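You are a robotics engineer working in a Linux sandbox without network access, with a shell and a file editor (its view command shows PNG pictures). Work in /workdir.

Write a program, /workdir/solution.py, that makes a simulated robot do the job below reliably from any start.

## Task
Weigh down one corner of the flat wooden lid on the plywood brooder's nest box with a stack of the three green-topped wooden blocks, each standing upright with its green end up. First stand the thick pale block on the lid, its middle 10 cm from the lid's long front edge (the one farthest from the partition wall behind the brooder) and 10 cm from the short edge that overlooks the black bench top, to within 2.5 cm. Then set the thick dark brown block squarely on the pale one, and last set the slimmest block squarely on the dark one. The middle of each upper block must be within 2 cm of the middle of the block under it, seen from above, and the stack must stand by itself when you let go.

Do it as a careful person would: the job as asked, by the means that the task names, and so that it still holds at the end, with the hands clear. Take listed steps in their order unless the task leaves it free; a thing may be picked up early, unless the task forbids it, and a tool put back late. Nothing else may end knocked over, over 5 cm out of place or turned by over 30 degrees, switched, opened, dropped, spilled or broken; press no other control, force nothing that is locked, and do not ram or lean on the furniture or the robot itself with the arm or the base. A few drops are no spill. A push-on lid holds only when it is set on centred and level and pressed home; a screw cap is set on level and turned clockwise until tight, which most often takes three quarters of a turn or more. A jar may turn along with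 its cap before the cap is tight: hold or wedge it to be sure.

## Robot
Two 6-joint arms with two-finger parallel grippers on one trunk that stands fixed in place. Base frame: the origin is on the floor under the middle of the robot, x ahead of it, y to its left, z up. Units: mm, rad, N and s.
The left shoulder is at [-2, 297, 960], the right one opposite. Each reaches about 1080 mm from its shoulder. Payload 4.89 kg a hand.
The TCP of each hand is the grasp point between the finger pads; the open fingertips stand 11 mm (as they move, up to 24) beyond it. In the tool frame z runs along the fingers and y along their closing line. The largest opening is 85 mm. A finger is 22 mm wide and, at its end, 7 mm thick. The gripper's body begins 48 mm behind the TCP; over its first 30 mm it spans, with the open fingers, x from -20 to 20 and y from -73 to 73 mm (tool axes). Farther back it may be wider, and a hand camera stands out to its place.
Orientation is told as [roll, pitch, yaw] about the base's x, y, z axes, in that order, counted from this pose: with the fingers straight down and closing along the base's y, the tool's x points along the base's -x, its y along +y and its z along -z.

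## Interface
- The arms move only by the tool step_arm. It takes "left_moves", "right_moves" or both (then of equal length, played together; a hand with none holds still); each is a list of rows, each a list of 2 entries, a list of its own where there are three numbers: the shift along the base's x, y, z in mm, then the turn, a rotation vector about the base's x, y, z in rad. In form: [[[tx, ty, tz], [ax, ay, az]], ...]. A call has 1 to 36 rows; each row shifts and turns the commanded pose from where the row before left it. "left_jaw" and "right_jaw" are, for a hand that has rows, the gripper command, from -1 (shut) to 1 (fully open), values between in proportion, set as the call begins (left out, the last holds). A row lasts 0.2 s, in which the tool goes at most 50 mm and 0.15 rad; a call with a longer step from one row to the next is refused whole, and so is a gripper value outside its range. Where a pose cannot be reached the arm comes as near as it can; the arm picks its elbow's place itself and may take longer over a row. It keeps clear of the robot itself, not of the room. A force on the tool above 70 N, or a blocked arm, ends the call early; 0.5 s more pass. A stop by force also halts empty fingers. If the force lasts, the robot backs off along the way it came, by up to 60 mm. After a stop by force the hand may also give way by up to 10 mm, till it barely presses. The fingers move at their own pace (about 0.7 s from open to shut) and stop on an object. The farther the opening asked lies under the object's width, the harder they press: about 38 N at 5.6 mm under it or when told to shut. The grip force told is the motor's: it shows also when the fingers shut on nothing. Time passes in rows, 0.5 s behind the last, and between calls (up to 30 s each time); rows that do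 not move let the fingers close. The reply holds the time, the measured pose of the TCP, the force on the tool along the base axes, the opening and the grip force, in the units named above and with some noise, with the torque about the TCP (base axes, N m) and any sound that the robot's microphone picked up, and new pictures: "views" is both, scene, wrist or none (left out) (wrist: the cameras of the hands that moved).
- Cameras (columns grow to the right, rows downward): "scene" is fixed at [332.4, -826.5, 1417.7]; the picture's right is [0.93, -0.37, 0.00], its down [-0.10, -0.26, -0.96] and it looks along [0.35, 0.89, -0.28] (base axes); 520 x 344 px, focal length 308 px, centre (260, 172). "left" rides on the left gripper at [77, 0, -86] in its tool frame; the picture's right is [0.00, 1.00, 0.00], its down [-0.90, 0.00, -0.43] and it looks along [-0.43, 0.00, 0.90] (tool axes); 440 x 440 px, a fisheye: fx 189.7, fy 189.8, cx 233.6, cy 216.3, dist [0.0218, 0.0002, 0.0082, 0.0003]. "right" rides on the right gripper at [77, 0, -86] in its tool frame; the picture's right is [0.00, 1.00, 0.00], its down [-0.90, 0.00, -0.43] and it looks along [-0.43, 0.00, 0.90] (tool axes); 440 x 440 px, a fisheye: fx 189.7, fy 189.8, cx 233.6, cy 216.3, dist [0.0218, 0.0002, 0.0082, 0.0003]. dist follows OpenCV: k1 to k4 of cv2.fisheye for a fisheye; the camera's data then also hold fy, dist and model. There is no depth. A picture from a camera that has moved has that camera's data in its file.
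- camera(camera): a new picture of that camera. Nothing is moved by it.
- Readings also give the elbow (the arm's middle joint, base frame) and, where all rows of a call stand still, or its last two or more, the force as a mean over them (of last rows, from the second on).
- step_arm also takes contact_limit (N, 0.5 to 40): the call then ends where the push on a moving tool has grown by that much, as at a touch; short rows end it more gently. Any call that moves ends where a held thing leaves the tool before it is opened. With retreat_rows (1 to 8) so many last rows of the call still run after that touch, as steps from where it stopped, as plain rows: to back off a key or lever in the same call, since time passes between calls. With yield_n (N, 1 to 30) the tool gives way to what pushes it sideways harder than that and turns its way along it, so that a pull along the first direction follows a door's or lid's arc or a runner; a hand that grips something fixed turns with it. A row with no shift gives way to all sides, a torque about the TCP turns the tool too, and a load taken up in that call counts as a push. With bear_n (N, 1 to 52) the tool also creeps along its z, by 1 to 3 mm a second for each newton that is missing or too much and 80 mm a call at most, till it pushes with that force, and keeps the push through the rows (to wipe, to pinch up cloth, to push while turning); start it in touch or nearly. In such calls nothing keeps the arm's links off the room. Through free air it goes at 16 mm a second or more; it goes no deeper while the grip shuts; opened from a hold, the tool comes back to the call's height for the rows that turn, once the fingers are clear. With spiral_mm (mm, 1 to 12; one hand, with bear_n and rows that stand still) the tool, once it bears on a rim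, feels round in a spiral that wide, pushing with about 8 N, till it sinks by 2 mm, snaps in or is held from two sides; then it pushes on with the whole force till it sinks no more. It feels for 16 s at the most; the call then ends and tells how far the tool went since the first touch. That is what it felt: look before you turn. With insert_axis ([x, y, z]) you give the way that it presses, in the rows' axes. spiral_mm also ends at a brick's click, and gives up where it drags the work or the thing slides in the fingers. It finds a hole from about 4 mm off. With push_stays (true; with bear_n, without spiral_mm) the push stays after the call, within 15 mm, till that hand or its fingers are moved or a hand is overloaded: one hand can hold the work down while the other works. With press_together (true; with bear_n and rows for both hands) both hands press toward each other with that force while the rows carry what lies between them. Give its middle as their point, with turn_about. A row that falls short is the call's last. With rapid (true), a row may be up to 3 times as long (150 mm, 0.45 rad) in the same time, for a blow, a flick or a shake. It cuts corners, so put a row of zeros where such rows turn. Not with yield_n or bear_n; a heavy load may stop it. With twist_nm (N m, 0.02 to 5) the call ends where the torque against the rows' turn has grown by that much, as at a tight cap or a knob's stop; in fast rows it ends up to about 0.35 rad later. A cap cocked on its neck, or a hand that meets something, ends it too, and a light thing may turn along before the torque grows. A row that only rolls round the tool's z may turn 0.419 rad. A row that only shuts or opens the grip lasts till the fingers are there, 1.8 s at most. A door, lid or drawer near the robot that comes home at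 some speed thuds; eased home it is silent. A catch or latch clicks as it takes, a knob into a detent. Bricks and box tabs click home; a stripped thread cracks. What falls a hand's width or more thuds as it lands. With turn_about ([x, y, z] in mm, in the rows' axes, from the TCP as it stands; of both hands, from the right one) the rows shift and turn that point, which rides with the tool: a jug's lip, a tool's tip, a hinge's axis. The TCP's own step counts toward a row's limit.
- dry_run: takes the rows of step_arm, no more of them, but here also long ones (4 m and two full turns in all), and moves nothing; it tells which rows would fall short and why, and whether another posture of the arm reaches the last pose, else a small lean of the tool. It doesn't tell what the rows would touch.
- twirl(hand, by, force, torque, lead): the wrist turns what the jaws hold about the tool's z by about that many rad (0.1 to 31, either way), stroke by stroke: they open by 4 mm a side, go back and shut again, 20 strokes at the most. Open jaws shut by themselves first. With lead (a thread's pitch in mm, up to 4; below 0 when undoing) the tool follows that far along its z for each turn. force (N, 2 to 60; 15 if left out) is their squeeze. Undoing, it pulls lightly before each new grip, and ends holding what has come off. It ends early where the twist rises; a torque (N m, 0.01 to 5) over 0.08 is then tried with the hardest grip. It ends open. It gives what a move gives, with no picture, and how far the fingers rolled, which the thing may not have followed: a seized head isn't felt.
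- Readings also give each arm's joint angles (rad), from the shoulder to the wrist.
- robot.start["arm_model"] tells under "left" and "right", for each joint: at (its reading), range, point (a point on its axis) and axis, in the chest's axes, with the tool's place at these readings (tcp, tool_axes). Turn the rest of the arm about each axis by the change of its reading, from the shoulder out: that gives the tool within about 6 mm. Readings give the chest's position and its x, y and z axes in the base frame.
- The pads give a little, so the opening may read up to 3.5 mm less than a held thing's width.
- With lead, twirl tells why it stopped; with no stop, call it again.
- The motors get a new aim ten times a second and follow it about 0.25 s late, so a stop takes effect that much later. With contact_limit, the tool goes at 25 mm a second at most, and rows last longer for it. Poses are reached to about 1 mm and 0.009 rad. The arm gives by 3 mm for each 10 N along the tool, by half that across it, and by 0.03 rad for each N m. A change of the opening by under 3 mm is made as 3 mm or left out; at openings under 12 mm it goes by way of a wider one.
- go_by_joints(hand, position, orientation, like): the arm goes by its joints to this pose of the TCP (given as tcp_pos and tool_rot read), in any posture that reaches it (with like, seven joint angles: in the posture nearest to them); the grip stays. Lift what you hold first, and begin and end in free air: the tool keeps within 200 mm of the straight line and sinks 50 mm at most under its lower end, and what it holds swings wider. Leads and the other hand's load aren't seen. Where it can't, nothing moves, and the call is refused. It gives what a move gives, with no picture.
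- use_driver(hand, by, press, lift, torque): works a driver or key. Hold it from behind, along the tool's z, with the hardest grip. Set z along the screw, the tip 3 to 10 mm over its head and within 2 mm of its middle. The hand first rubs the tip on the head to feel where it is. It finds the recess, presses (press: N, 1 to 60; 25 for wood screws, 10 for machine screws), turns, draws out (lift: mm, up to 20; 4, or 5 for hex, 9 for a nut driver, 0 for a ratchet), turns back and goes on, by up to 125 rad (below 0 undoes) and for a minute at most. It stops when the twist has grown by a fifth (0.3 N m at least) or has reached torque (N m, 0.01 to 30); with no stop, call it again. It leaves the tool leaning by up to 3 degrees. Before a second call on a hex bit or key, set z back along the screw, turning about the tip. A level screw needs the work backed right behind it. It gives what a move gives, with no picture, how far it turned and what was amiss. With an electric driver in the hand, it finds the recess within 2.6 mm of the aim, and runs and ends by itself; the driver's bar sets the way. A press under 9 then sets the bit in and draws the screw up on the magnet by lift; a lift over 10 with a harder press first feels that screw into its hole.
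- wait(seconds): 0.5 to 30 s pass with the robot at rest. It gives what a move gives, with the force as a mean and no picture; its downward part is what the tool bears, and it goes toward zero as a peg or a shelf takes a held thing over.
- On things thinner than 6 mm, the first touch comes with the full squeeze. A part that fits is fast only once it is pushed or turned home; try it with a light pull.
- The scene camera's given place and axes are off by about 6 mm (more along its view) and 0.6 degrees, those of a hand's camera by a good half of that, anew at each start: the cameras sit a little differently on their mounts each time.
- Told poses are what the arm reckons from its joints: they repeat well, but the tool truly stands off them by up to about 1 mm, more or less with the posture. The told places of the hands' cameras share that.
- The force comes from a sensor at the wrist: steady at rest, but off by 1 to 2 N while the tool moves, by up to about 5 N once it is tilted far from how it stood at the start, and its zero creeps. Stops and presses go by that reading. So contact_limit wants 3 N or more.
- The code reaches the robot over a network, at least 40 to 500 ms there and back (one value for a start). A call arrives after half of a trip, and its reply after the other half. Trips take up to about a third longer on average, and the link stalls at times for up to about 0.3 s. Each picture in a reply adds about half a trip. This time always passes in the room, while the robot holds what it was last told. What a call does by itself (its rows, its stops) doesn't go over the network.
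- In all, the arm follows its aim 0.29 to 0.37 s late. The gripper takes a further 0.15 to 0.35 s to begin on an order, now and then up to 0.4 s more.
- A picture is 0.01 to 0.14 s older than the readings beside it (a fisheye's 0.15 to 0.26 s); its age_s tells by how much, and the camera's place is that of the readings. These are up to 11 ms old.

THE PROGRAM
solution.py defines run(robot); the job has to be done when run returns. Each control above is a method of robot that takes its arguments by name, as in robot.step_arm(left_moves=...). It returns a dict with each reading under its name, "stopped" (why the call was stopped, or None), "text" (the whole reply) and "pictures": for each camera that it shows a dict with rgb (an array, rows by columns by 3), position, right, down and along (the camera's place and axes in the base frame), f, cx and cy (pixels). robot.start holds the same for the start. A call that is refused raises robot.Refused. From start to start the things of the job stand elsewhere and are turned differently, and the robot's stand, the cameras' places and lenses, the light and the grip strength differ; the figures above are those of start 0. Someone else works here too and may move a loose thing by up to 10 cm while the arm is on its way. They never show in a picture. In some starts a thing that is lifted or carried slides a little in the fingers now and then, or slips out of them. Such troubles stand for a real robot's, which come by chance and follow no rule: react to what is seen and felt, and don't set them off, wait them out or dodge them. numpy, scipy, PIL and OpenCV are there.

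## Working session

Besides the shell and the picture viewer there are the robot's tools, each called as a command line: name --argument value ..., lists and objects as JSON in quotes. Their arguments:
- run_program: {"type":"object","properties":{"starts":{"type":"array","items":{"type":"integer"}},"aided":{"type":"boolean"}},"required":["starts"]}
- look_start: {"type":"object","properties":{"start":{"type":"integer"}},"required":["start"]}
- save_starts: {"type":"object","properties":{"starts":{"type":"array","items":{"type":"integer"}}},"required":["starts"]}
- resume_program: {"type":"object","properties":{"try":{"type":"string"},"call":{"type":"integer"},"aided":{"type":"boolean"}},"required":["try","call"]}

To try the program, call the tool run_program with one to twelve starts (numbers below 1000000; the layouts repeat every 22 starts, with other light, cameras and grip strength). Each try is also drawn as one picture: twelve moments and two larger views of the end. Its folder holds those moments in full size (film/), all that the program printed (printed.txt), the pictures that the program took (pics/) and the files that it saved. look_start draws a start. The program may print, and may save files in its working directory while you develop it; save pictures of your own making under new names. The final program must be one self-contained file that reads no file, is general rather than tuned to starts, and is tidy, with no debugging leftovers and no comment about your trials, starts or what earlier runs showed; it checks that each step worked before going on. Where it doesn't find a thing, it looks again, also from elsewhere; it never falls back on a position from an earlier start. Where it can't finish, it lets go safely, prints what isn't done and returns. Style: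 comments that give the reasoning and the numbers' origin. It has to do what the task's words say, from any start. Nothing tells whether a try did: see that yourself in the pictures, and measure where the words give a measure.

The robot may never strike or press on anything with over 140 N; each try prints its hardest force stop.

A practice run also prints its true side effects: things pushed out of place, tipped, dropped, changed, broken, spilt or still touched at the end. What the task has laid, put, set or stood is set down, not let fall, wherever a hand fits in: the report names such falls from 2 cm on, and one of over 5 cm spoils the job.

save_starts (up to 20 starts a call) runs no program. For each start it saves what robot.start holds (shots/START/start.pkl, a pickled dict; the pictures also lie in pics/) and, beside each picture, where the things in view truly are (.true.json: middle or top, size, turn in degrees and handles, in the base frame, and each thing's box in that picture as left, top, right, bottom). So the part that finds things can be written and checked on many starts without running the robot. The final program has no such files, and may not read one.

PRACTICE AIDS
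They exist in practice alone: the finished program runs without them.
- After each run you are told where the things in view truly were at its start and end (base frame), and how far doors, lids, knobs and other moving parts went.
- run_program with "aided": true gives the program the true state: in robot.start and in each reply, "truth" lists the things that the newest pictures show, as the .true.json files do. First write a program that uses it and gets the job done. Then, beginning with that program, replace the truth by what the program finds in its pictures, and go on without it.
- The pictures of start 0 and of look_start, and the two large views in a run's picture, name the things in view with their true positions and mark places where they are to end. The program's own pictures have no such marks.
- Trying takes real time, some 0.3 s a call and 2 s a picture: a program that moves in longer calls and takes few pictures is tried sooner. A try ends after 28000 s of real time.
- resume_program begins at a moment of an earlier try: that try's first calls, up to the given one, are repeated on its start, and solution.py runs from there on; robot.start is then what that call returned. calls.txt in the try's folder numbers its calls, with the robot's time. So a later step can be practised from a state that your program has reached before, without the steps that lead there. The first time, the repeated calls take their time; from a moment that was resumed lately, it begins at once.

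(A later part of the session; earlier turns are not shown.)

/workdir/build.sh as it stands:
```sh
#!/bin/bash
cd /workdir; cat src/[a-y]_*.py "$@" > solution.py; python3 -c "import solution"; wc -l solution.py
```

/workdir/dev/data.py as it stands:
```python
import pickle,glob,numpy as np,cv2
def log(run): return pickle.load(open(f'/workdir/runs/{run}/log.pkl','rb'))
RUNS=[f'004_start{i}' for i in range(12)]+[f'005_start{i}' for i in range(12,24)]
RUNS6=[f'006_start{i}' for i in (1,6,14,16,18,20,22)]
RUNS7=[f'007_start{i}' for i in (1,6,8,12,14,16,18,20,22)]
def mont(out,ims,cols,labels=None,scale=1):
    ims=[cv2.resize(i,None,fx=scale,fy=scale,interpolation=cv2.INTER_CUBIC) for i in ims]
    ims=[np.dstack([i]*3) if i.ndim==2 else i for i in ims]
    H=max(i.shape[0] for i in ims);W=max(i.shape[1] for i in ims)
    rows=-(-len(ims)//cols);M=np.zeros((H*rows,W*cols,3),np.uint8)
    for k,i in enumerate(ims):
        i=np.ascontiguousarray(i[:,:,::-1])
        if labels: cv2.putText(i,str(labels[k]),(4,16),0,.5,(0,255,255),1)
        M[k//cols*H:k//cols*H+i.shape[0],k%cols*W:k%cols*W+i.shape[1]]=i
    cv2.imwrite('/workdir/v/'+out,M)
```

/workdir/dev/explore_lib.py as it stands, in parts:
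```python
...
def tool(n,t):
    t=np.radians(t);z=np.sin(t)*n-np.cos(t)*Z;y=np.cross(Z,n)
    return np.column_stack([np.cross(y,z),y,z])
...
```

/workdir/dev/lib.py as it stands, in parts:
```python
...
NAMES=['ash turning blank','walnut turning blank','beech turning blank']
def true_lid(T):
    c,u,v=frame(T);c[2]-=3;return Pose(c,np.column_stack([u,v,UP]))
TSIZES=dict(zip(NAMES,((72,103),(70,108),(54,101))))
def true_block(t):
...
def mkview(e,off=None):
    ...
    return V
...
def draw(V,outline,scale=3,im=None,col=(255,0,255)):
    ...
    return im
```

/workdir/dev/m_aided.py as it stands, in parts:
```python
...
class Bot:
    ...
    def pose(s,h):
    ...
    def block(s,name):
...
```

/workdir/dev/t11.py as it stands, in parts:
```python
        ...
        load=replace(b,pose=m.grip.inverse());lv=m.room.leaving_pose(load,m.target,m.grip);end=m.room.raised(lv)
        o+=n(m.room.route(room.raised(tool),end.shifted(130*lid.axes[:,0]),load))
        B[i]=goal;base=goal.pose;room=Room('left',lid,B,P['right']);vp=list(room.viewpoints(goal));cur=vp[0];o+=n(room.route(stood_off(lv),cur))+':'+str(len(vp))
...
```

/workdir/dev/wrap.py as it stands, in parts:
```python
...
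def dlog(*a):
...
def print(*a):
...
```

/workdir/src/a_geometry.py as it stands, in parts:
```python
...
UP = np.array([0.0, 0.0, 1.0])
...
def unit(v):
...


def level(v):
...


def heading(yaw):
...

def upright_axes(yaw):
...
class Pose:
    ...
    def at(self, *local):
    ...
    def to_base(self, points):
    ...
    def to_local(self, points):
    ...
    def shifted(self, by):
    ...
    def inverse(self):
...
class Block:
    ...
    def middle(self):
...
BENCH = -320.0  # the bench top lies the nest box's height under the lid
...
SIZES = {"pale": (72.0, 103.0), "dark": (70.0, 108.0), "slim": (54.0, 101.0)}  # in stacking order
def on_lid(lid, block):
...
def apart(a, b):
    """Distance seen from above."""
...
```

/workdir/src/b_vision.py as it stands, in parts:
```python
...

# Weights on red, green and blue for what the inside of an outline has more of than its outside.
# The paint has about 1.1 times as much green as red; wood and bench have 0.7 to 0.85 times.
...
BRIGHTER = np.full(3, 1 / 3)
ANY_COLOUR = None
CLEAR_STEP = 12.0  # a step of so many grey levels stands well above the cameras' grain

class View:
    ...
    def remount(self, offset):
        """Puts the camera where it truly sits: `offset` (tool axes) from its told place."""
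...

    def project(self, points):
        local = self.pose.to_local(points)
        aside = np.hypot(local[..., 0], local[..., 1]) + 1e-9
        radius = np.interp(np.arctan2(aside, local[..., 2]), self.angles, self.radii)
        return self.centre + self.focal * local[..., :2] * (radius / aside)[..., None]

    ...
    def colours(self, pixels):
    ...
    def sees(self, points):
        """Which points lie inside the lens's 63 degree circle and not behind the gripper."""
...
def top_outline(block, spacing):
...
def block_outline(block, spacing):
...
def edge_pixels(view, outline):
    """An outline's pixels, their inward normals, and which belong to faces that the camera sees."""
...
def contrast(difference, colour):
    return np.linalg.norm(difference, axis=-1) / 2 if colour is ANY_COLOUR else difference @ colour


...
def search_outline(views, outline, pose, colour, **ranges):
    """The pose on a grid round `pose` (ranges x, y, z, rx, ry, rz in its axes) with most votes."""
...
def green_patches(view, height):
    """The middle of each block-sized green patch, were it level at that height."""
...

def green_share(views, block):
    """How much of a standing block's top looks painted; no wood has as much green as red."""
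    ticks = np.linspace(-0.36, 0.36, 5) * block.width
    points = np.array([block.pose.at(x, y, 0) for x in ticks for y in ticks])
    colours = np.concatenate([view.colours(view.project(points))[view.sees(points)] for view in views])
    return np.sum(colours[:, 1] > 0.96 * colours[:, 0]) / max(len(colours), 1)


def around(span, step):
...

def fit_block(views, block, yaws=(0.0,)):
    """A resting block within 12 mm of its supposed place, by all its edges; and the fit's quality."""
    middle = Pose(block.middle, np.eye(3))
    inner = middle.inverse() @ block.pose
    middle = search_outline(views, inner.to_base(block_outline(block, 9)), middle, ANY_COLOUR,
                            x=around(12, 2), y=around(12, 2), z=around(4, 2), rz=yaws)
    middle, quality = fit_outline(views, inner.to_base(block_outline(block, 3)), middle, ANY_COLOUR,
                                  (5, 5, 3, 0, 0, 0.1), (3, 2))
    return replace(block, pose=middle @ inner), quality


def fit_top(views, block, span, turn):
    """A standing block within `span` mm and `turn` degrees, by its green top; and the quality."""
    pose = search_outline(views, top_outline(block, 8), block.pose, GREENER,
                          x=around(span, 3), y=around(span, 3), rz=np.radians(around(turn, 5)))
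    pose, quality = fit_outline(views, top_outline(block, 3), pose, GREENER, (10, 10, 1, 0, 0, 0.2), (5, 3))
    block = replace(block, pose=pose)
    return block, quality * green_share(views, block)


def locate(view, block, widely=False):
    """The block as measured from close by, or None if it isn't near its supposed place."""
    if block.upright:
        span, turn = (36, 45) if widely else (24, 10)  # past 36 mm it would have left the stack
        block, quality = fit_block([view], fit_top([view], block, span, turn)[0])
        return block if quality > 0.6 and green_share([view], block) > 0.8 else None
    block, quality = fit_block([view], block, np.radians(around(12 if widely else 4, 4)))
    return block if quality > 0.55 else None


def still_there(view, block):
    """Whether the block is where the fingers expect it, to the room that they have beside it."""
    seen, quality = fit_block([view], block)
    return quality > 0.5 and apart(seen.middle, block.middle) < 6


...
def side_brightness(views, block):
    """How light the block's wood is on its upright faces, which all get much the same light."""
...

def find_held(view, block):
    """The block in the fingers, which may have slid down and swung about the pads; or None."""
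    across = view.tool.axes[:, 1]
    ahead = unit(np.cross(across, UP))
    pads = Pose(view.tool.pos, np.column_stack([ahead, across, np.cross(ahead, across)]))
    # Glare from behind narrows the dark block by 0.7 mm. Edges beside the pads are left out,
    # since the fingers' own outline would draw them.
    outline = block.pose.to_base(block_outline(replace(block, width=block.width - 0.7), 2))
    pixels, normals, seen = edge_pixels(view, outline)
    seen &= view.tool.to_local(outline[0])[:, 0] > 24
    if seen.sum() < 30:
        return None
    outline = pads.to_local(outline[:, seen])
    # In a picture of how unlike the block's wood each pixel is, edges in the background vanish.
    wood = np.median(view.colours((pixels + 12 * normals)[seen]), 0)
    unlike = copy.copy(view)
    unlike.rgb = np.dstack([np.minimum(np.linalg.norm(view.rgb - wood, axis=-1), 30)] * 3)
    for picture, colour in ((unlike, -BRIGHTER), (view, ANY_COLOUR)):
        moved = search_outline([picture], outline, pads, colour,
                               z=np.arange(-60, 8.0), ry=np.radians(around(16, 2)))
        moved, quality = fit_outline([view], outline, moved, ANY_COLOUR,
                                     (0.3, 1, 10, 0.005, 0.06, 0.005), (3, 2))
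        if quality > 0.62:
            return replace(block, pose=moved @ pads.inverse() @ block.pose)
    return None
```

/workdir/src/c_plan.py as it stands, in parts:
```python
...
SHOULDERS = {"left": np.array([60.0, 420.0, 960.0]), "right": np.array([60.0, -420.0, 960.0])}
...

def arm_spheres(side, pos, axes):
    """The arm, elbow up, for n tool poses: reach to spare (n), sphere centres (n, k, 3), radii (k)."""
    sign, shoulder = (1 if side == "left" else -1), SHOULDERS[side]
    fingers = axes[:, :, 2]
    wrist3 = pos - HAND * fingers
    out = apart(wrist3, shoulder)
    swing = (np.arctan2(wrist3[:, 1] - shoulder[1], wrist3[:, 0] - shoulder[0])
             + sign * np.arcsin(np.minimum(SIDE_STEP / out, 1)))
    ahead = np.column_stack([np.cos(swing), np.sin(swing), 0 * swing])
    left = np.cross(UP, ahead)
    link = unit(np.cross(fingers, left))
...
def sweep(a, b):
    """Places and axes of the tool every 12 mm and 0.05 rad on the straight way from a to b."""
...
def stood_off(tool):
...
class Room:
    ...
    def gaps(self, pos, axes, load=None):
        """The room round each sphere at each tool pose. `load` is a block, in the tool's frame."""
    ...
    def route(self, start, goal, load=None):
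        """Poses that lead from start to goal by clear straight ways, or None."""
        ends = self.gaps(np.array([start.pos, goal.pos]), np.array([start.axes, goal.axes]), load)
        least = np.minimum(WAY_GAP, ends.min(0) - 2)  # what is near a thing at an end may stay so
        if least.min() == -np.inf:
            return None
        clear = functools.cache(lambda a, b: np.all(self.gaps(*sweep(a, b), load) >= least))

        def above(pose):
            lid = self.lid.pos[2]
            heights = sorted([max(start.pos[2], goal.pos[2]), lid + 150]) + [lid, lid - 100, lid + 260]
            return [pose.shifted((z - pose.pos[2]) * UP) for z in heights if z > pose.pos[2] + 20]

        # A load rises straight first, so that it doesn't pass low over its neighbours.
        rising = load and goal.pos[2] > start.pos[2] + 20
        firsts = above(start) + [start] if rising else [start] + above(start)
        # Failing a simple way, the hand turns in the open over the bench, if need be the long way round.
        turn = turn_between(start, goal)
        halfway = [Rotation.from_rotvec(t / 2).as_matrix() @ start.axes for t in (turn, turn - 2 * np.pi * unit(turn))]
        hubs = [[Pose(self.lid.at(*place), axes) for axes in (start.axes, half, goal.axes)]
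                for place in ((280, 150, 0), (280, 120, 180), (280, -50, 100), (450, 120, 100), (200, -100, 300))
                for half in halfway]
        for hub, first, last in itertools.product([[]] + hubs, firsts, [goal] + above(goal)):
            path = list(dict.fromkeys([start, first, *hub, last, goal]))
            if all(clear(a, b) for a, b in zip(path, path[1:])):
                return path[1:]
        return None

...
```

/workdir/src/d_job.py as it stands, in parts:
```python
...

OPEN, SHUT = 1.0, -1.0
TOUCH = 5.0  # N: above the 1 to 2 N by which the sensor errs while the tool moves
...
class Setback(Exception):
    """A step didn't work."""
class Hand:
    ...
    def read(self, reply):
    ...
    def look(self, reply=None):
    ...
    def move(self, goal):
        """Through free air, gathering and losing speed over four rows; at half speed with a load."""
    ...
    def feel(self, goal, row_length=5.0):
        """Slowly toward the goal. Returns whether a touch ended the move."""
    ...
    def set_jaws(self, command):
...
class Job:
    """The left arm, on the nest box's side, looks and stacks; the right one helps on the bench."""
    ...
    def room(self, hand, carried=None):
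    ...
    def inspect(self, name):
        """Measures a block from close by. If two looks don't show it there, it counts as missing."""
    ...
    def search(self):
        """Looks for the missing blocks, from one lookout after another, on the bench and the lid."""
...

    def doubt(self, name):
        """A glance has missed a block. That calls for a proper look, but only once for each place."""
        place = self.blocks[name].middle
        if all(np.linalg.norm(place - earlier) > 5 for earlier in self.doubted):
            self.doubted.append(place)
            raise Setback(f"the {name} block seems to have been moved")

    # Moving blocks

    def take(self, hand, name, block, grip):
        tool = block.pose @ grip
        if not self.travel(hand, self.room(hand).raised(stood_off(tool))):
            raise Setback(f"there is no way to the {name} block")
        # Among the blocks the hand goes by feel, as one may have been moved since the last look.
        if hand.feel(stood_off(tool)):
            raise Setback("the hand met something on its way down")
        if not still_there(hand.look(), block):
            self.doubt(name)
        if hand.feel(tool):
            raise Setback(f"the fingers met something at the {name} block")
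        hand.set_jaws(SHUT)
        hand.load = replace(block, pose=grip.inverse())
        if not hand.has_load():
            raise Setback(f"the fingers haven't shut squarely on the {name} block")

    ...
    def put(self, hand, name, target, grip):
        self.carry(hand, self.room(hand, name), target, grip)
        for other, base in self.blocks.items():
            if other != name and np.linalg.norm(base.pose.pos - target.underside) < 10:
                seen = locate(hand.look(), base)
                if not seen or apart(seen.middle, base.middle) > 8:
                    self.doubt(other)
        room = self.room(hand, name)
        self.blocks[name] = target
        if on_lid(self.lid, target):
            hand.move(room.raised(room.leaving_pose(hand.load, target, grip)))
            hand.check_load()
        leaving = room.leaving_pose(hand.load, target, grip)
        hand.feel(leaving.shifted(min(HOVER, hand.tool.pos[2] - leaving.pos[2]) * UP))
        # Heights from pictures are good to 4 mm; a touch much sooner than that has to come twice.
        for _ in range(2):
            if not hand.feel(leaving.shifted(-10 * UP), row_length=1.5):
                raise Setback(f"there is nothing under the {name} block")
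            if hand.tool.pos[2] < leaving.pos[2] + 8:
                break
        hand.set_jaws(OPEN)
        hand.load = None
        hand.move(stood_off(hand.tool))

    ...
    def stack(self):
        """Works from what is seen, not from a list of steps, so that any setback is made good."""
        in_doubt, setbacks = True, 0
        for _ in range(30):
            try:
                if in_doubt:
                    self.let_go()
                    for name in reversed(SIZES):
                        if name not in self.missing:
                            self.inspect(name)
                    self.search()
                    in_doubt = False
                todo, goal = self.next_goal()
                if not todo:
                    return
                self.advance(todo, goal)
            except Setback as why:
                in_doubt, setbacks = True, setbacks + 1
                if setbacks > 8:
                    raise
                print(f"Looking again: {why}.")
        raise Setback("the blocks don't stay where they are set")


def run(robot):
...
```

```bash
cd /workdir/dev; export OMP_NUM_THREADS=1 OPENBLAS_NUM_THREADS=1; cat >> data.py <<'E'
def runs(*p): return [x.split('/')[-2] for q in p for x in sorted(glob.glob(f'/workdir/runs/{q}*/log.pkl'))]
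E
cat >> lib.py <<'E'
SHORT=dict(zip(('pale','dark','slim'),NAMES))
def view(e):
    V=mkview(e);V.remount(e['off']);return V
def eblock(e,n): return Block(Pose(*e['blocks'][n]),*SIZES[n])
Q=[0]
_fo=fit_outline
def fit_outline(*a,**k):
    r=_fo(*a,**k);Q.append(r[1]);return r
E
python3 - <<'E'
from lib import *
# pack all held pictures
OFF=pickle.load(open('off.pkl','rb'));H=[]
for r in RUNS7:
    L=log(r)
    for e in L:
        if e['tag'][:4]!='held' or e['opening']<40:continue
        n=[k for k in NAMES if k[:3]==e['tag'][-3:]][0];t=e['truth'][n];e['off']=OFF[r]['left'];tool=Pose(*e['tool'])
        if e['tag'][4]=='0':
            B=true_block(t);y=tool.axes[:,1];B.pose.axes=upright_axes(np.arctan2(y[1],y[0])-np.pi/2);rel=tool.inverse()@B.pose;rel.pos[1]=0;continue
        H.append((r+e['tag'],e,(rel.pos,rel.axes,B.width,B.length),t))
for r in runs('008','009'):
    L=log(r)
    for i,e in enumerate(L):
        if e['tag']=='check_load':
            if L[i-1]['tag']=='take': load=e['load']
            H.append((r+':%d'%i,e,load,e['truth'][[k for k in NAMES if TSIZES[k][0]==load[2]][0]]))
pickle.dump(H,open('held.pkl','wb'));print(len(H))
E
cat > t13.py <<'E'
from lib import *
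H=pickle.load(open('held.pkl','rb'));R=[];ims=[];lab=[]
for name,e,load,t in H:
    V=view(e);P=Block(V.tool@Pose(*load[:2]),*load[2:]);ax=P.pose.axes;true=(t['centre']-P.middle)@ax
    if abs(true[2])>80: continue
    b=find_held(V,P)
    if b is None: print(name,'None',np.round(Q[-2:],2)*10,true,t['tilt']);b=P
    else:
        err=np.r_[(b.middle-t['centre'])@ax,np.degrees(np.arccos(b.pose.axes[2,2]))-t['tilt'],Q[-1]*10];R.append(err)
        if np.abs(err[:3]).max()<4.5 and abs(err[3])<5: continue
        print(name,err,true,t['tilt'])
    ims.append(draw(V,b.pose.to_base(block_outline(b,3)),3)[150:1110,390:1020]);lab.append(name[2:])
print(len(R),np.mean(R,0),np.std(R,0),np.abs(R).max(0))
mont('a.png',ims[:14],7,lab,.35)
E
python3 t13.py
```

```text
263
007_start1held1:ash [ 0.6 -0.3  2.0  7.5  6.9] [-0.2 -0.3  0.1] 0
007_start18held2:ash [ 1.2 -0.0 -2.7  6.3  7.7] [ -2.9  -0.5 -22.7] 3
007_start20held4:wal [ 3.7  0.2 -1.8  5.6  8.4] [ -5.0   0.3 -47.2] 4
009_start16:15 [-0.4 -0.2 -1.7  6.5  8.8] [-0.6  0.8  1.5] 0
009_start18:23 None [ 5.6  5.6] [ 1.0  0.2 -3.8] 1
009_start24:23 None [ 6.1  5.3] [-0.1 -0.0  1.1] 0
009_start25:13 None [ 2.3  4.6] [ 0.5 -0.6  0.5] 0
009_start25:14 None [ 6.1  6.0] [ 1.4 -0.3  0.6] 0
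009_start6:16 [ 2.8  0.0 -2.6  6.0  6.6] [ -3.6  -0.0 -56.8] 0
009_start6:17 None [ 5.5  5.5] [ -4.1  -0.2 -56.4] 0
009_start6:25 None [ 5.9  6.0] [-1.0  1.6  2.0] 0
009_start8:15 [ 7.1  0.3 -5.8 15.3  6.6] [ -9.8  -1.1 -54.1] 0
009_start8:16 [ 7.4  1.3 -6.2 12.2  7.5] [ -9.4  -1.5 -53.7] 0
257 [ 0.4  0.2 -0.4  1.4  9.1] [ 1.1  0.6  1.2  2.0  0.9] [  7.4   1.7   6.2  15.3  10.0]
```

View /workdir/v/a.png

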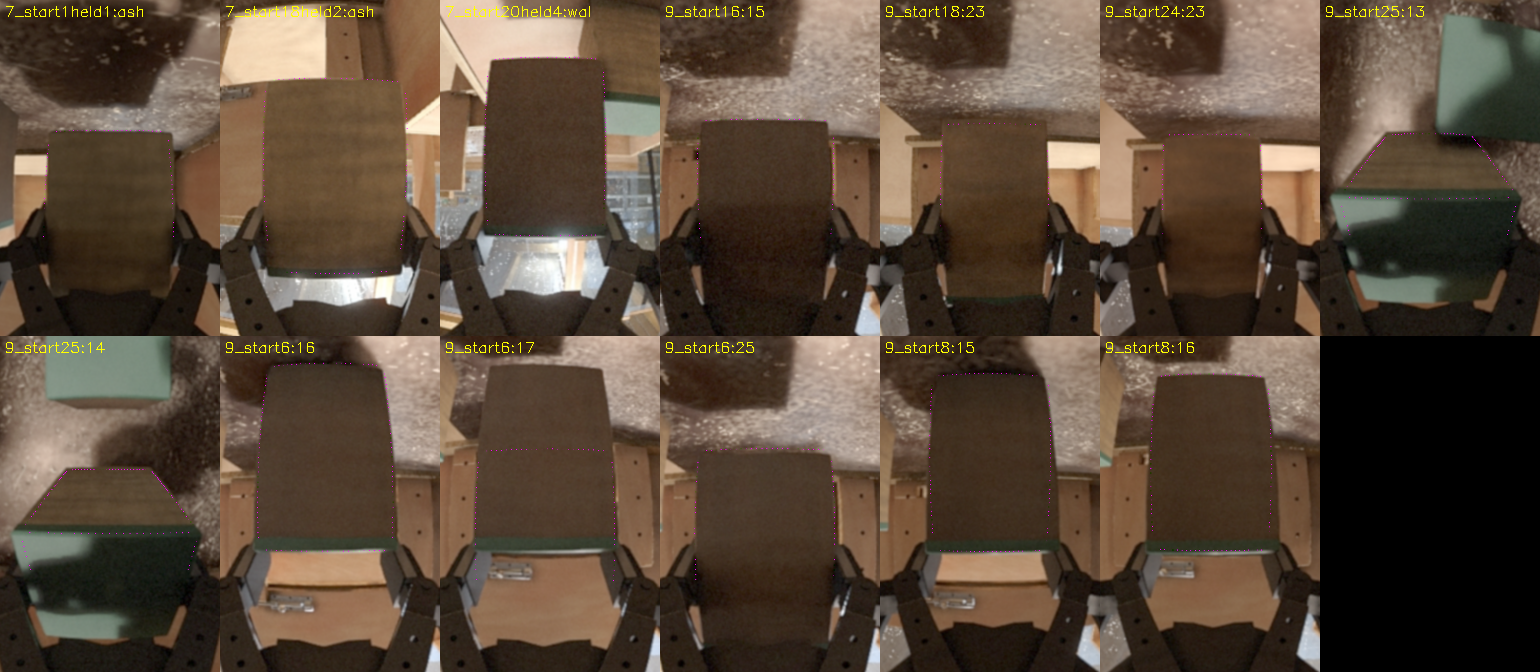

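```bash
cd /workdir/dev; export OMP_NUM_THREADS=1 OPENBLAS_NUM_THREADS=1; python3 - <<'E'
s=open('/workdir/src/b_vision.py').read()
a=s.index('def find_held(')
s=s[:a]+'''def find_held(view, block):
    """The block in the fingers, which may have slid down and swung about the pads; or None."""
    across = view.tool.axes[:, 1]
    ahead = unit(np.cross(across, UP))
    pads = Pose(view.tool.pos, np.column_stack([ahead, across, np.cross(ahead, across)]))
    held = pads.inverse() @ block.pose
    whole = held.to_base(block_outline(replace(block, width=block.width - 0.7), 2))  # glare narrows it

    def free_part(pose):
        """The edges in sight, less those beside the pads, which the fingers' own outline would draw."""
        placed = pose.to_base(whole)
        x, y, _ = view.tool.to_local(placed[0]).T
        return whole[:, edge_pixels(view, placed)[2] & ((x > 24) | (np.abs(y) < block.width / 2 - 8))]

    outline = free_part(pads)
    if outline.shape[1] < 30:
        return None
    # In a picture of how unlike the block's wood each pixel is, edges in the background vanish.
    pixels, normals, _ = edge_pixels(view, pads.to_base(outline))
    wood = np.median(view.colours(pixels + 12 * normals), 0)
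    unlike = copy.copy(view)
    unlike.rgb = np.dstack([np.minimum(np.linalg.norm(view.rgb - wood, axis=-1), 30)] * 3)
    fits = []
    for picture, colour in ((unlike, -BRIGHTER), (view, ANY_COLOUR)):
        moved = search_outline([picture], outline, pads, colour, z=np.arange(-66, 8.0), ry=np.radians(around(16, 2)))
        drift = 0.3 + np.linalg.norm(moved.pos - pads.pos) / 10  # a long slide isn't quite straight
        fits.append(fit_outline([view], free_part(moved), moved, ANY_COLOUR,
                                (drift, 1, 10, 0.005, 0.06, 0.005), (4, 2)))
    moved, quality = max(fits, key=lambda fit: fit[1])
    return replace(block, pose=moved @ held) if quality > 0.5 else None


'''
open('/workdir/src/b_vision.py','w').write(s)
E
python3 t13.py; cat > t14.py <<'E'
from lib import *
import sys
R={};ims=[];lab=[]
for r in runs(*sys.argv[1:]):
    L=log(r);TL=true_lid(L[0]['truth']);seen=set()
    for i,e in enumerate(L):
        if e['tag']!='inspect':continue
        key=tuple(np.round(e['tool'][0]/25))
        if key in seen: continue
        seen.add(key);V=view(e)
        n=min(e['blocks'],key=lambda n:np.linalg.norm(np.cross(V.tool.to_local(eblock(e,n).middle)-(120,0,155),V.tool.axes.T@level(eblock(e,n).middle-SHOULDERS['left']))))
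        P=eblock(e,n);t=e['truth'][SHORT[n]]
        if np.linalg.norm(P.middle-t['centre'])>20 or any(apart(np.array(o['centre']),P.middle)<30 and o['centre'][2]>P.middle[2]+50 for o in e['truth'].values()): continue
        b=locate(V,P)
        if b is not None:
            err=np.r_[(b.middle-t['centre'])@TL.axes,Q[-2]*10,Q[-1]*10];R.setdefault(n+str(on_lid(TL,P)),[]).append(err)
            if np.abs(err[:3]).max()<6 and Q[-1]>.68: continue
        print(r,i,n,b and err,np.array(Q[-2:])*10);T=fit_top([V],P,24,10)[0];b=fit_block([V],T)[0]
        ims.append(draw(V,T.pose.to_base(top_outline(T,3)),3,draw(V,b.pose.to_base(block_outline(b,3)),3),(255,255,0))[0:600,400:1000]);lab.append(r+':%d'%i)
for k,v in sorted(R.items()): print(k.ljust(10),len(v),np.mean(v,0),np.std(v,0)[:3],np.abs(v).max(0)[:3],np.min(v,0)[3:])
if ims: mont('a.png',ims[:6],3,lab,.8)
E
python3 t14.py 008 009
```

```text
007_start1held1:bee [-0.5  0.9 -6.3 -0.2  7.2] [ 0.8 -0.3 -0.3] 1
009_start16:15 [-0.5 -0.2 -1.6  6.3  8.7] [-0.6  0.8  1.5] 0
009_start18:23 [-0.9  0.3 -5.8  1.0  6.9] [ 1.0  0.2 -3.8] 1
009_start25:13 None [ 1.8  4.8] [ 0.5 -0.6  0.5] 0
009_start8:15 None [ 4.4  4.7] [ -9.8  -1.1 -54.1] 0
009_start8:16 [ 6.5  1.2 -5.3 12.0  5.8] [ -9.4  -1.5 -53.7] 0
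261 [ 0.2  0.2 -0.4  1.1  9.1] [ 1.0  0.7  1.2  1.5  1.0] [  6.5   1.7   6.3  12.0  10.0]
009_start6 12 pale None [ 6.1  5.9]
darkFalse  16 [ 0.1  1.2 -1.9  9.7  8.6] [ 1.0  0.7  1.1] [ 1.9  2.4  4.4] [ 9.0  8.1]
darkTrue   13 [-0.1  2.3 -1.9  9.8  9.6] [ 1.0  0.9  1.1] [ 1.8  3.3  4.1] [ 9.0  8.6]
paleFalse  17 [ 0.4  1.3 -1.8  9.9  9.4] [ 1.0  0.6  0.7] [ 2.4  2.6  3.1] [ 9.6  8.8]
paleTrue   14 [ 0.0  1.6 -1.6  8.1  9.4] [ 1.1  0.8  1.0] [ 2.4  2.9  3.1] [ 5.0  8.7]
slimFalse  18 [ 0.1  0.1 -1.6  9.8  8.6] [ 0.9  0.8  0.9] [ 1.6  1.8  3.2] [ 8.6  7.9]
slimTrue   10 [-0.1  1.8 -1.8  9.6  8.7] [ 1.4  1.4  1.0] [ 2.0  3.6  3.3] [ 8.8  7.2]
```

View /workdir/v/a.png

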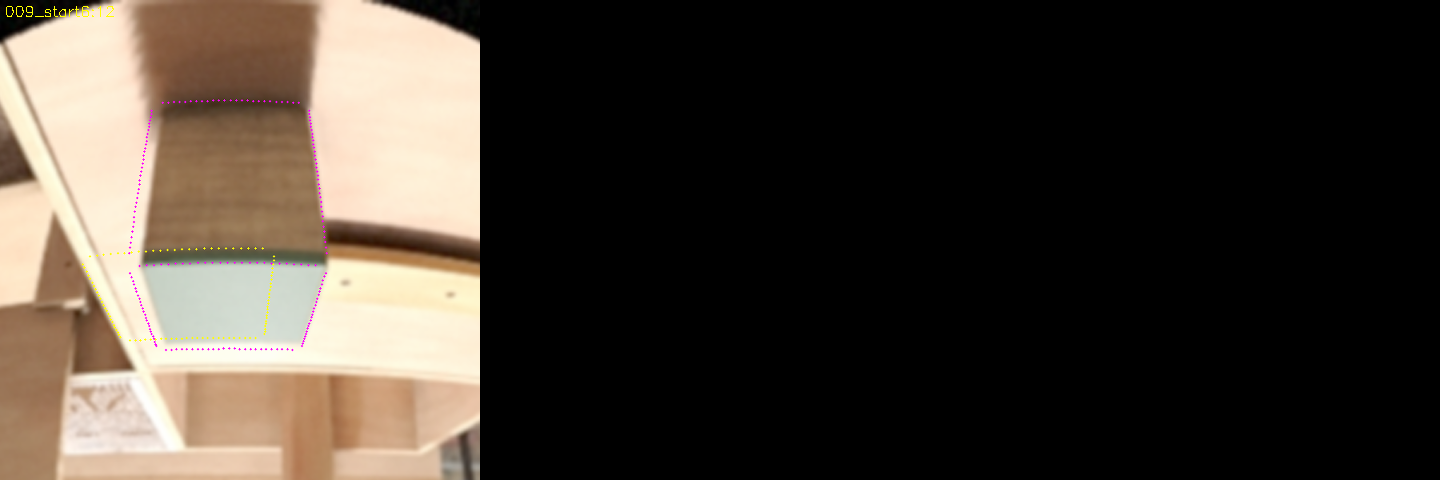

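```bash
cd /workdir/dev; export OMP_NUM_THREADS=1 OPENBLAS_NUM_THREADS=1; python3 - <<'E'
s=open('/workdir/src/b_vision.py').read()
a=s.index('# Weights on red');b=s.index('CLEAR_STEP =')
s=s[:a]+'''BRIGHTER, DARKER, ANY_COLOUR = 1, -1, 0  # how the inside of an outline differs from its outside
'''+s[b:]
s=s.replace('''    return np.linalg.norm(difference, axis=-1) / 2 if colour is ANY_COLOUR else difference @ colour''','''    if colour == ANY_COLOUR:
        return np.linalg.norm(difference, axis=-1) / 2
    return colour * difference.mean(-1)''')
s=s.replace('colour is ANY_COLOUR','colour == ANY_COLOUR').replace('-BRIGHTER','DARKER')
s=s.replace('''    def project(self, points):''','''    def showing(self, grey):
        """The same view with a grey picture in place of its own."""
        view = copy.copy(self)
        view.rgb = np.dstack([grey] * 3)
        return view

    def project(self, points):''',1)
s=s.replace('''    unlike = copy.copy(view)
    unlike.rgb = np.dstack([np.minimum(np.linalg.norm(view.rgb - wood, axis=-1), 30)] * 3)
''','''    unlike = view.showing(np.minimum(np.linalg.norm(view.rgb - wood, axis=-1), 30))
''')
a=s.index('def fit_top(');b=s.index('def locate(')
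s=s[:a]+'''def fit_top(view, block, span, turn):
    """A standing block within `span` mm and `turn` degrees, by its green top; and the quality."""
    # All wood is redder than green. With that cut off, edges between one wood and another vanish.
    paint = [view.showing(2 * np.maximum(view.rgb[..., 1] - view.rgb[..., 0], -10))]
    pose = search_outline(paint, top_outline(block, 8), block.pose, BRIGHTER,
                          x=around(span, 3), y=around(span, 3), rz=np.radians(around(turn, 5)))
    pose, quality = fit_outline(paint, top_outline(block, 3), pose, BRIGHTER, (10, 10, 1, 0, 0, 0.2), (5, 3))
    block = replace(block, pose=pose)
    return block, quality * green_share(view, block)


'''+s[b:]
s=s.replace('fit_top([view]','fit_top(view').replace('green_share([view]','green_share(view')
s=s.replace('def green_share(views, block)','def green_share(view, block)').replace('''np.concatenate([view.colours(view.project(points))[view.sees(points)] for view in views])
    return np.sum(colours''','''view.colours(view.project(points))[view.sees(points)]
    return np.sum(colours''')
open('/workdir/src/b_vision.py','w').write(s)
E
sed -i 's/fit_top(\[V\]/fit_top(V/; s/        b=locate(V,P)/        P=replace(P,pose=P.pose@nudge_pose(np.r_[np.random.uniform(-15,15,2),0,0,0,np.random.uniform(-.12,.12)]));b=locate(V,P,i%2)/' t14.py; python3 t14.py 008 009
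cat > t15.py <<'E'
from lib import *
OFF=pickle.load(open('off.pkl','rb'));R=[];W=[];B=[]
for r in RUNS+runs('008','009'):
    L=log(r);TL=true_lid(L[0]['truth']);e=L[4];V=view(e) if 'off' in e else mkview(e,OFF[r]);TL.pos[2]+=np.random.uniform(-4,4)
    br=[]
    for n in SIZES:
        T=true_block(e['truth'][SHORT[n]])
        for m in SIZES:
            P=green_patches(V,TL.pos[2]+BENCH+SIZES[m][1]);p=min(P,key=lambda p:apart(p,T.pose.pos))
            b,q=fit_top(V,Block(Pose(p,np.eye(3)),*SIZES[m]),12,45)
            if (n=='slim')==(m=='slim'): R.append((q*10,apart(b.pose.pos,T.pose.pos)))
            else: W.append((q*10,n=='slim'))
            if m==n: br.append(side_brightness([V],b))
    B.append(br[0]/br[1])
print(np.sort(np.array(R)[:,0])[:8],np.max(R,0),sorted(W)[-5:],np.sort(B)[:6])
E
python3 t15.py
```

```text
darkFalse  16 [ 0.1  1.2 -1.9  7.2  8.6] [ 1.0  0.6  1.1] [ 1.9  2.3  4.3] [ 6.1  7.9]
darkTrue   13 [-0.1  2.3 -1.9  8.2  9.6] [ 1.0  0.9  1.1] [ 1.7  3.3  4.2] [ 6.1  8.5]
paleFalse  17 [ 0.3  1.3 -1.8  7.6  9.4] [ 1.0  0.6  0.7] [ 2.4  2.6  3.1] [ 6.7  8.8]
paleTrue   15 [ 0.1  1.7 -1.6  7.3  9.3] [ 1.1  0.8  1.0] [ 2.5  2.9  3.2] [ 6.1  8.7]
slimFalse  18 [ 0.1  0.0 -1.6  7.4  8.6] [ 0.9  0.8  0.8] [ 1.6  1.9  2.8] [ 6.6  7.6]
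slimTrue   10 [-0.1  1.6 -1.8  7.3  8.7] [ 1.4  1.4  1.0] [ 2.0  3.8  3.3] [ 5.1  7.3]
[ 6.1  6.7  6.8  6.9  6.9  7.0  7.1  7.2] [ 10.0  16.0] [(np.float64(5.657894736842105), False), (np.float64(5.657894736842105), False), (np.float64(5.657894736842105), False), (np.float64(5.921052631578947), False), (np.float64(6.315789473684211), False)] [ 1.6  1.6  1.6  1.7  1.7  1.7]
```

```bash
cd /workdir/dev; export OMP_NUM_THREADS=1 OPENBLAS_NUM_THREADS=1; python3 - <<'E'
s=open('/workdir/src/b_vision.py').read()
a=s.index('def fit_top(');b=s.index('def still_there(')
s=s[:a]+'''def fit_standing(view, block, span, turn):
    """A standing block within `span` mm and `turn` degrees, sought by its green top; and the quality."""
    # All wood is redder than green. With that cut off, edges between one wood and another vanish.
    paint = view.showing(2 * np.maximum(view.rgb[..., 1] - view.rgb[..., 0], -10))
    pose = search_outline([paint], top_outline(block, 8), block.pose, BRIGHTER,
                          x=around(span, 3), y=around(span, 3), rz=np.radians(around(turn, 5)))
    block, quality = fit_block([view], replace(block, pose=pose), np.radians(around(4, 4)))
    return block, quality * (green_share(view, block) > 0.8)


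def locate(view, block, widely=False):
    """The block as measured from close by, or None if it isn't near its supposed place."""
    if block.upright:
        span, turn = (36, 45) if widely else (24, 10)  # past 36 mm it would have left the stack
        block, quality = fit_standing(view, block, span, turn)
    else:
        block, quality = fit_block([view], block, np.radians(around(12 if widely else 4, 4)))
    return block if quality > 0.6 else None


'''+s[b:]
s=s.replace('fit_top(','fit_standing(')
open('/workdir/src/b_vision.py','w').write(s)
E
sed -i 's/fit_top(/fit_standing(/' t14.py t15.py; python3 t14.py 008 009; python3 t15.py
```

```text
009_start18 28 slim [  8.5 -12.9   1.6   8.7   6.9] [ 8.7  6.9]
009_start25 38 slim [  3.8 -16.3   5.1   9.7   7.6] [ 9.7  7.6]
009_start6 19 slim [ 2.7 -9.1  4.3  9.5  6.9] [ 9.5  6.9]
darkFalse  16 [ 0.1  1.2 -1.9  9.2  8.6] [ 1.0  0.6  1.1] [ 1.9  2.3  4.6] [ 8.6  8.1]
darkTrue   13 [-0.1  2.3 -1.9  8.6  9.6] [ 1.0  0.9  1.1] [ 1.8  3.3  4.2] [ 8.1  8.6]
paleFalse  17 [ 0.3  1.4 -1.8  8.0  9.5] [ 1.0  0.6  0.7] [ 2.4  2.6  3.1] [ 0.0  8.8]
paleTrue   15 [ 0.1  1.7 -1.6  9.3  9.3] [ 1.1  0.8  1.0] [ 2.4  2.9  3.2] [ 8.6  8.6]
slimFalse  18 [ 0.2 -0.5 -1.2  9.3  8.5] [ 1.0  2.2  1.6] [ 2.7  9.1  4.3] [ 7.6  6.9]
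slimTrue   10 [ 0.9 -1.4 -0.8  8.8  8.6] [ 3.1  6.8  2.4] [  8.5  16.3   5.1] [ 8.2  6.9]
[ 5.6  5.7  5.7  5.9  5.9  6.0  6.0  6.0] [  9.6  18.3] [(np.float64(6.770833333333334), False), (np.float64(6.770833333333334), False), (np.float64(6.875), False), (np.float64(6.944444444444445), False), (np.float64(6.979166666666666), False)] [ 1.6  1.6  1.7  1.7  1.7  1.7]
```

```bash
cd /workdir/dev; export OMP_NUM_THREADS=1 OPENBLAS_NUM_THREADS=1; python3 - <<'E'
s=open('/workdir/src/b_vision.py').read()
a=s.index('def fit_standing(');b=s.index('def still_there(')
s=s[:a]+'''def fit_top(view, block, span, turn):
    """A standing block within `span` mm and `turn` degrees, by its green top; and the quality."""
    # The paint has 1.1 times as much green as red, wood and bench 0.7 to 0.85 times. The second
    # term holds down wood that is so bright that it fades toward white.
    red, green = view.rgb[..., 0], view.rgb[..., 1]
    paint = [view.showing(np.maximum(np.minimum(green - 0.85 * red, 3 * (green - red) + 20), -5))]
    pose = search_outline(paint, top_outline(block, 8), block.pose, BRIGHTER,
                          x=around(span, 3), y=around(span, 3), rz=np.radians(around(turn, 5)))
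    pose, quality = fit_outline(paint, top_outline(block, 3), pose, BRIGHTER, (10, 10, 1, 0, 0, 0.2), (5, 3))
    block = replace(block, pose=pose)
    return block, quality * green_share(view, block)


def locate(view, block, widely=False):
    """The block as measured from close by, or None if it isn't near its supposed place."""
    if block.upright:
        span, turn = (36, 45) if widely else (24, 10)  # past 36 mm it would have left the stack
        fits = [fit_block([view], guess) for guess in (block, fit_top(view, block, span, turn)[0])]
        return best_of([fit for fit in fits if green_share(view, fit[0]) > 0.8], 0.6)
    return best_of([fit_block([view], block, np.radians(around(12 if widely else 4, 4)))], 0.55)


'''+s[b:]
s=s.replace('fit_standing(','fit_top(')
s=s.replace('''def fit_block(''','''def best_of(fits, least):
    """Of some (result, quality) pairs the best result, or None if none has the least quality."""
    return max([(None, least), *fits], key=lambda fit: fit[1])[0]


def fit_block(''',1)
s=s.replace('''    fits = [fit_top(view, Block(Pose(place, np.eye(3)), *size), 12, 45) for place in places]
    block, quality = max(fits, key=lambda fit: fit[1], default=(None, 0))
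    return block if quality > 0.65 else None
''','''    return best_of([fit_top(view, Block(Pose(place, np.eye(3)), *size), 12, 45) for place in places], 0.65)
''')
s=s.replace('''    moved, quality = max(fits, key=lambda fit: fit[1])
    return replace(block, pose=moved @ held) if quality > 0.5 else None
''','''    moved = best_of(fits, 0.5)
    return moved and replace(block, pose=moved @ held)
''')
open('/workdir/src/b_vision.py','w').write(s)
E
sed -i 's/fit_standing(/fit_top(/' t14.py t15.py; python3 t14.py 008 009; python3 t15.py
```

```text
darkFalse  16 [ 0.1  1.2 -1.9  8.6  8.5] [ 1.0  0.6  1.1] [ 1.9  2.3  4.6] [ 8.1  8.1]
darkTrue   13 [-0.1  2.3 -1.9  9.1  9.6] [ 1.0  0.9  1.1] [ 1.8  3.3  4.1] [ 5.6  8.6]
paleFalse  17 [ 0.3  1.3 -1.8  8.8  9.4] [ 1.0  0.6  0.7] [ 2.4  2.6  3.0] [ 3.8  9.0]
paleTrue   15 [ 0.1  1.7 -1.6  9.3  9.3] [ 1.1  0.8  1.0] [ 2.4  3.1  3.1] [ 8.6  8.7]
slimFalse  18 [ 0.1 -0.0 -1.5  8.5  8.6] [ 0.9  0.9  0.8] [ 1.7  1.8  2.9] [ 7.3  7.6]
slimTrue   10 [-0.1  1.9 -1.9  8.6  8.8] [ 1.4  1.4  1.0] [ 2.1  4.2  3.5] [ 7.2  7.2]
[ 7.7  7.9  8.1  8.3  8.3  8.3  8.4  8.5] [ 10.0  16.2] [(np.float64(5.131578947368421), False), (np.float64(5.131578947368421), False), (np.float64(5.131578947368421), False), (np.float64(5.131578947368421), False), (np.float64(5.131578947368421), False)] [ 1.6  1.6  1.6  1.7  1.7  1.7]
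```

```bash
cd /workdir; export OMP_NUM_THREADS=1 OPENBLAS_NUM_THREADS=1; python3 - <<'E'
s=open('src/d_job.py').read()
a=s.index('        # Among the blocks the hand goes');b=s.index('        hand.set_jaws(SHUT)\n        hand.load = replace')
s=s[:a]+'''        # A block may be moved at any time, so the hand looks before each stretch and goes by feel.
        for pose in (stood_off(tool), tool):
            if not still_there(hand.look(), block):
                self.doubt(hand, name)
            if hand.feel(pose):
                raise Setback(f"the hand met something on its way to the {name} block")
'''+s[b:]
a=s.index('    def doubt(');b=s.index('    # Moving blocks')
s=s[:a]+'''    def look_round(self):
        """Finds all blocks afresh. One that bears another hides its top, but that one vouches for it."""
        tops = []
        for name in sorted(self.blocks.keys() - self.missing, key=lambda name: -self.blocks[name].middle[2]):
            if any(apart(top, self.blocks[name].middle) < 40 for top in tops) or self.inspect(name):
                tops.append(self.blocks[name].middle)
        self.search()

    def doubt(self, hand, name):
        """A glance has missed a block. That calls for a proper look, but only once for each sight."""
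        sight = np.concatenate([hand.tool.pos, self.blocks[name].middle])
        if all(np.abs(sight - earlier).max() > 6 for earlier in self.doubted):
            self.doubted.append(sight)
            raise Setback(f"the {name} block seems to have been moved")

'''+s[b:]
s=s.replace('self.doubt(other)','self.doubt(hand, other)')
s=s.replace('''                    for name in reversed(SIZES):
                        if name not in self.missing:
                            self.inspect(name)
                    self.search()
''','''                    self.look_round()
''')
open('src/d_job.py','w').write(s)
s=open('src/c_plan.py').read()
a=s.index('        # A load rises straight first');b=s.index('        # Failing a simple way')
s=s[:a]+'''        firsts = [[start]] + [[pose] for pose in above(start)]
        if load and start.pos[2] < self.lid.pos[2] < goal.pos[2]:
            # A block that falls far can tumble off the bench. So it stays low near the open edges,
            # and goes up in the nook between the nest box and the run.
            nooks = [start.shifted((self.lid.at(x, y, 0) - start.to_base(load.middle)) * (1, 1, 0)) for x, y in NOOKS]
            firsts = [[low, high] for low in nooks for high in above(low)[:2]] + firsts[1:] + firsts[:1]
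'''+s[b:]
s=s.replace('[start, first, *hub','[start, *first, *hub')
s=s.replace('''

def arm_spheres(''','''NOOKS = [(170, 255), (145, 255), (200, 255), (170, 220), (145, 220), (200, 220)]  # in the lid's frame


def arm_spheres(''',1)
open('src/c_plan.py','w').write(s)
E
sed -i "s/o+=n(m.room.route(room.raised(tool),end.shifted(130\*lid.axes\[:,0\]),load))/p=m.room.route(room.raised(tool),m.room.entry(lv),load);o+=n(p)+str(lid.to_local(p[0].to_base(load.middle))[:2].round().astype(int))/" dev/t11.py; cd dev; python3 t11.py | sed -e 's/ l t60//g' | cut -c1-150
```

```text
0  0.18 111 B111111 6:113[ 145  255]1:6 up60 1| 6:113[ 170  255]1:4 up60 1| L1111 6:113[ 170  255]1:2 up60 1| 1.2
1  -0.00 111 B111111 6:113[ 145  255]1:6 up60 1| 6:113[ 170  255]1:4 up60 1| L1111 6:113[ 170  255]1:2 up60 1| 1.1
2  0.18 111 B111111 6:113[ 145  255]1:6 up60 1| 6:113[ 170  255]1:4 up60 1| L1111 6:113[ 170  255]1:2 up60 1| 1.0
3  -0.00 111 B111111 6:113[ 145  255]1:6 up60 1| 6:113[ 170  255]1:4 up60 1| L1111 6:113[ 170  255]1:2 up60 1| 1.0
4  -0.00 111 B111111 6:113[ 145  255]1:6 up60 1| 6:113[ 170  255]1:4 up60 1| L1111 6:113[ 200  255]1:2 up60 1| 1.0
5  0.35 111 B111111 6:113[ 145  255]1:6 up60 1| 6:113[ 170  255]1:4 up60 1| L1111 6:113[ 170  255]1:2 up48 1| 1.0
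6  -0.00 111 B111111 6:113[ 145  255]1:6 up60 1| 6:113[ 170  255]1:4 up60 1| L1111 6:113[ 170  255]1:2 up60 1| 0.9
7  -0.00 111 B111111 6:113[ 145  255]1:6 up60 1| 6:113[ 170  255]1:4 up60 1| L1111 6:113[ 170  255]1:2 up60 1| 1.0
8  -0.00 111 B111111 6:113[ 145  255]1:6 up60 1| 6:113[ 170  255]1:4 up60 1| L1111 6:113[ 200  255]1:2 up60 1| 0.9
9  -0.00 111 B111111 6:113[ 145  255]1:6 up60 1| 6:113[ 170  255]1:4 up60 1| L1111 6:113[ 170  255]1:2 up60 1| 0.9
10 -0.00 111 B111111 6:113[ 145  255]1:6 up60 1| 6:113[ 170  255]1:4 up60 1| L1111 6:113[ 170  255]1:3 up60 1| 0.9
11 -0.00 111 B111111 6:113[ 145  255]1:6 up60 1| 6:113[ 170  255]1:4 up60 1| L1111 6:113[ 170  255]1:2 up60 1| 1.0
12 0.35 111 B111111 6:113[ 145  220]1:5 up60 1| 6:113[ 170  255]1:4 up60 1| LX111 6:113[ 200  255]1:2 up48 1| 1.0
13 -0.00 111 B111111 6:113[ 145  255]1:6 up60 1| 6:113[ 170  255]1:4 up60 1| L1111 6:113[ 170  255]1:2 up60 1| 0.9
14 -0.00 111 B111111 6:113[ 145  220]1:6 up60 1| 6:113[ 200  255]1:4 up60 1| L1111 6:113[ 170  220]1:2 up60 1| 1.0
15 -0.00 111 B111111 6:113[ 145  255]1:6 up60 1| 6:113[ 170  255]1:4 up60 1| L1111 6:113[ 170  255]1:2 up60 1| 1.0
16 -0.00 111 B111111 6:113[ 145  255]1:6 up60 1| 6:113[ 170  255]1:4 up60 1| L1111 6:113[ 170  255]1:2 up60 1| 0.9
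17 -0.00 111 B111111 6:113[ 145  220]1:6 up60 1| 6:113[ 200  255]1:4 up60 1| L1111 6:113[ 200  255]1:2 up60 1| 0.9
18 -0.00 111 B111111 6:113[ 145  255]1:6 up60 1| 6:113[ 170  255]1:4 up60 1| L1111 6:113[ 170  255]1:2 up60 1| 0.8
19 0.35 111 B111111 6:113[ 145  255]1:6 up60 1| 6:113[ 170  255]1:4 up60 1| L1111 6:113[ 170  255]1:2 up45 1| 0.8
20 0.18 111 B111111 6:113[ 145  255]1:6 up60 1| 6:113[ 170  255]1:4 up60 1| L1111 6:113[ 170  255]1:2 up60 1| 0.8
21 -0.00 111 B111111 6:113[ 145  255]1:6 up60 1| 6:113[ 170  255]1:4 up60 1| L1111 6:113[ 170  255]1:2 up60 1| 0.8
```

```bash
cd /workdir; cat > dev/drop.py <<'E'

_dropped=set();_carry=Job.carry
def _c(s,hand,room,target,grip):
    w=hand.load.width;rng=_S['rng']
    if w not in _dropped and on_lid(s.lid,target):
        _dropped.add(w);hand.move(hand.tool.shifted(130*UP))
        for _ in range(200):
            mid=s.lid.at(rng.uniform(120,330),rng.uniform(190,290),BENCH+rng.uniform(140,200))
            ax=Rotation.from_rotvec(heading(rng.uniform(0,6.28))*rng.uniform(.65,.9)).as_matrix()@upright_axes(rng.uniform(-.6,.6))@hand.tool.axes
            P=Pose(mid-ax@hand.load.middle,ax)
            if room.gaps(*sweep(hand.tool,P),hand.load).min()>12 and all(apart(mid,b.middle)>110 for b in s.blocks.values() if b.width!=w):
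                hand.move(P);break
        hand.set_jaws(OPEN);dlog('DROP',w);hand.set_jaws(SHUT)
        raise Setback('test drop')
    return _carry(s,hand,room,target,grip)
Job.carry=_c
def print(*a): dlog('>>>>',*a)
E
sed -i 's/if setbacks > 8:/if setbacks > MOST_SETBACKS:/; s/^OPEN, SHUT = 1.0, -1.0/MOST_SETBACKS = 9  # three for each block\nOPEN, SHUT = 1.0, -1.0/' src/d_job.py; ./build.sh dev/wrap.py dev/drop.py
```

```text
1270 solution.py
```

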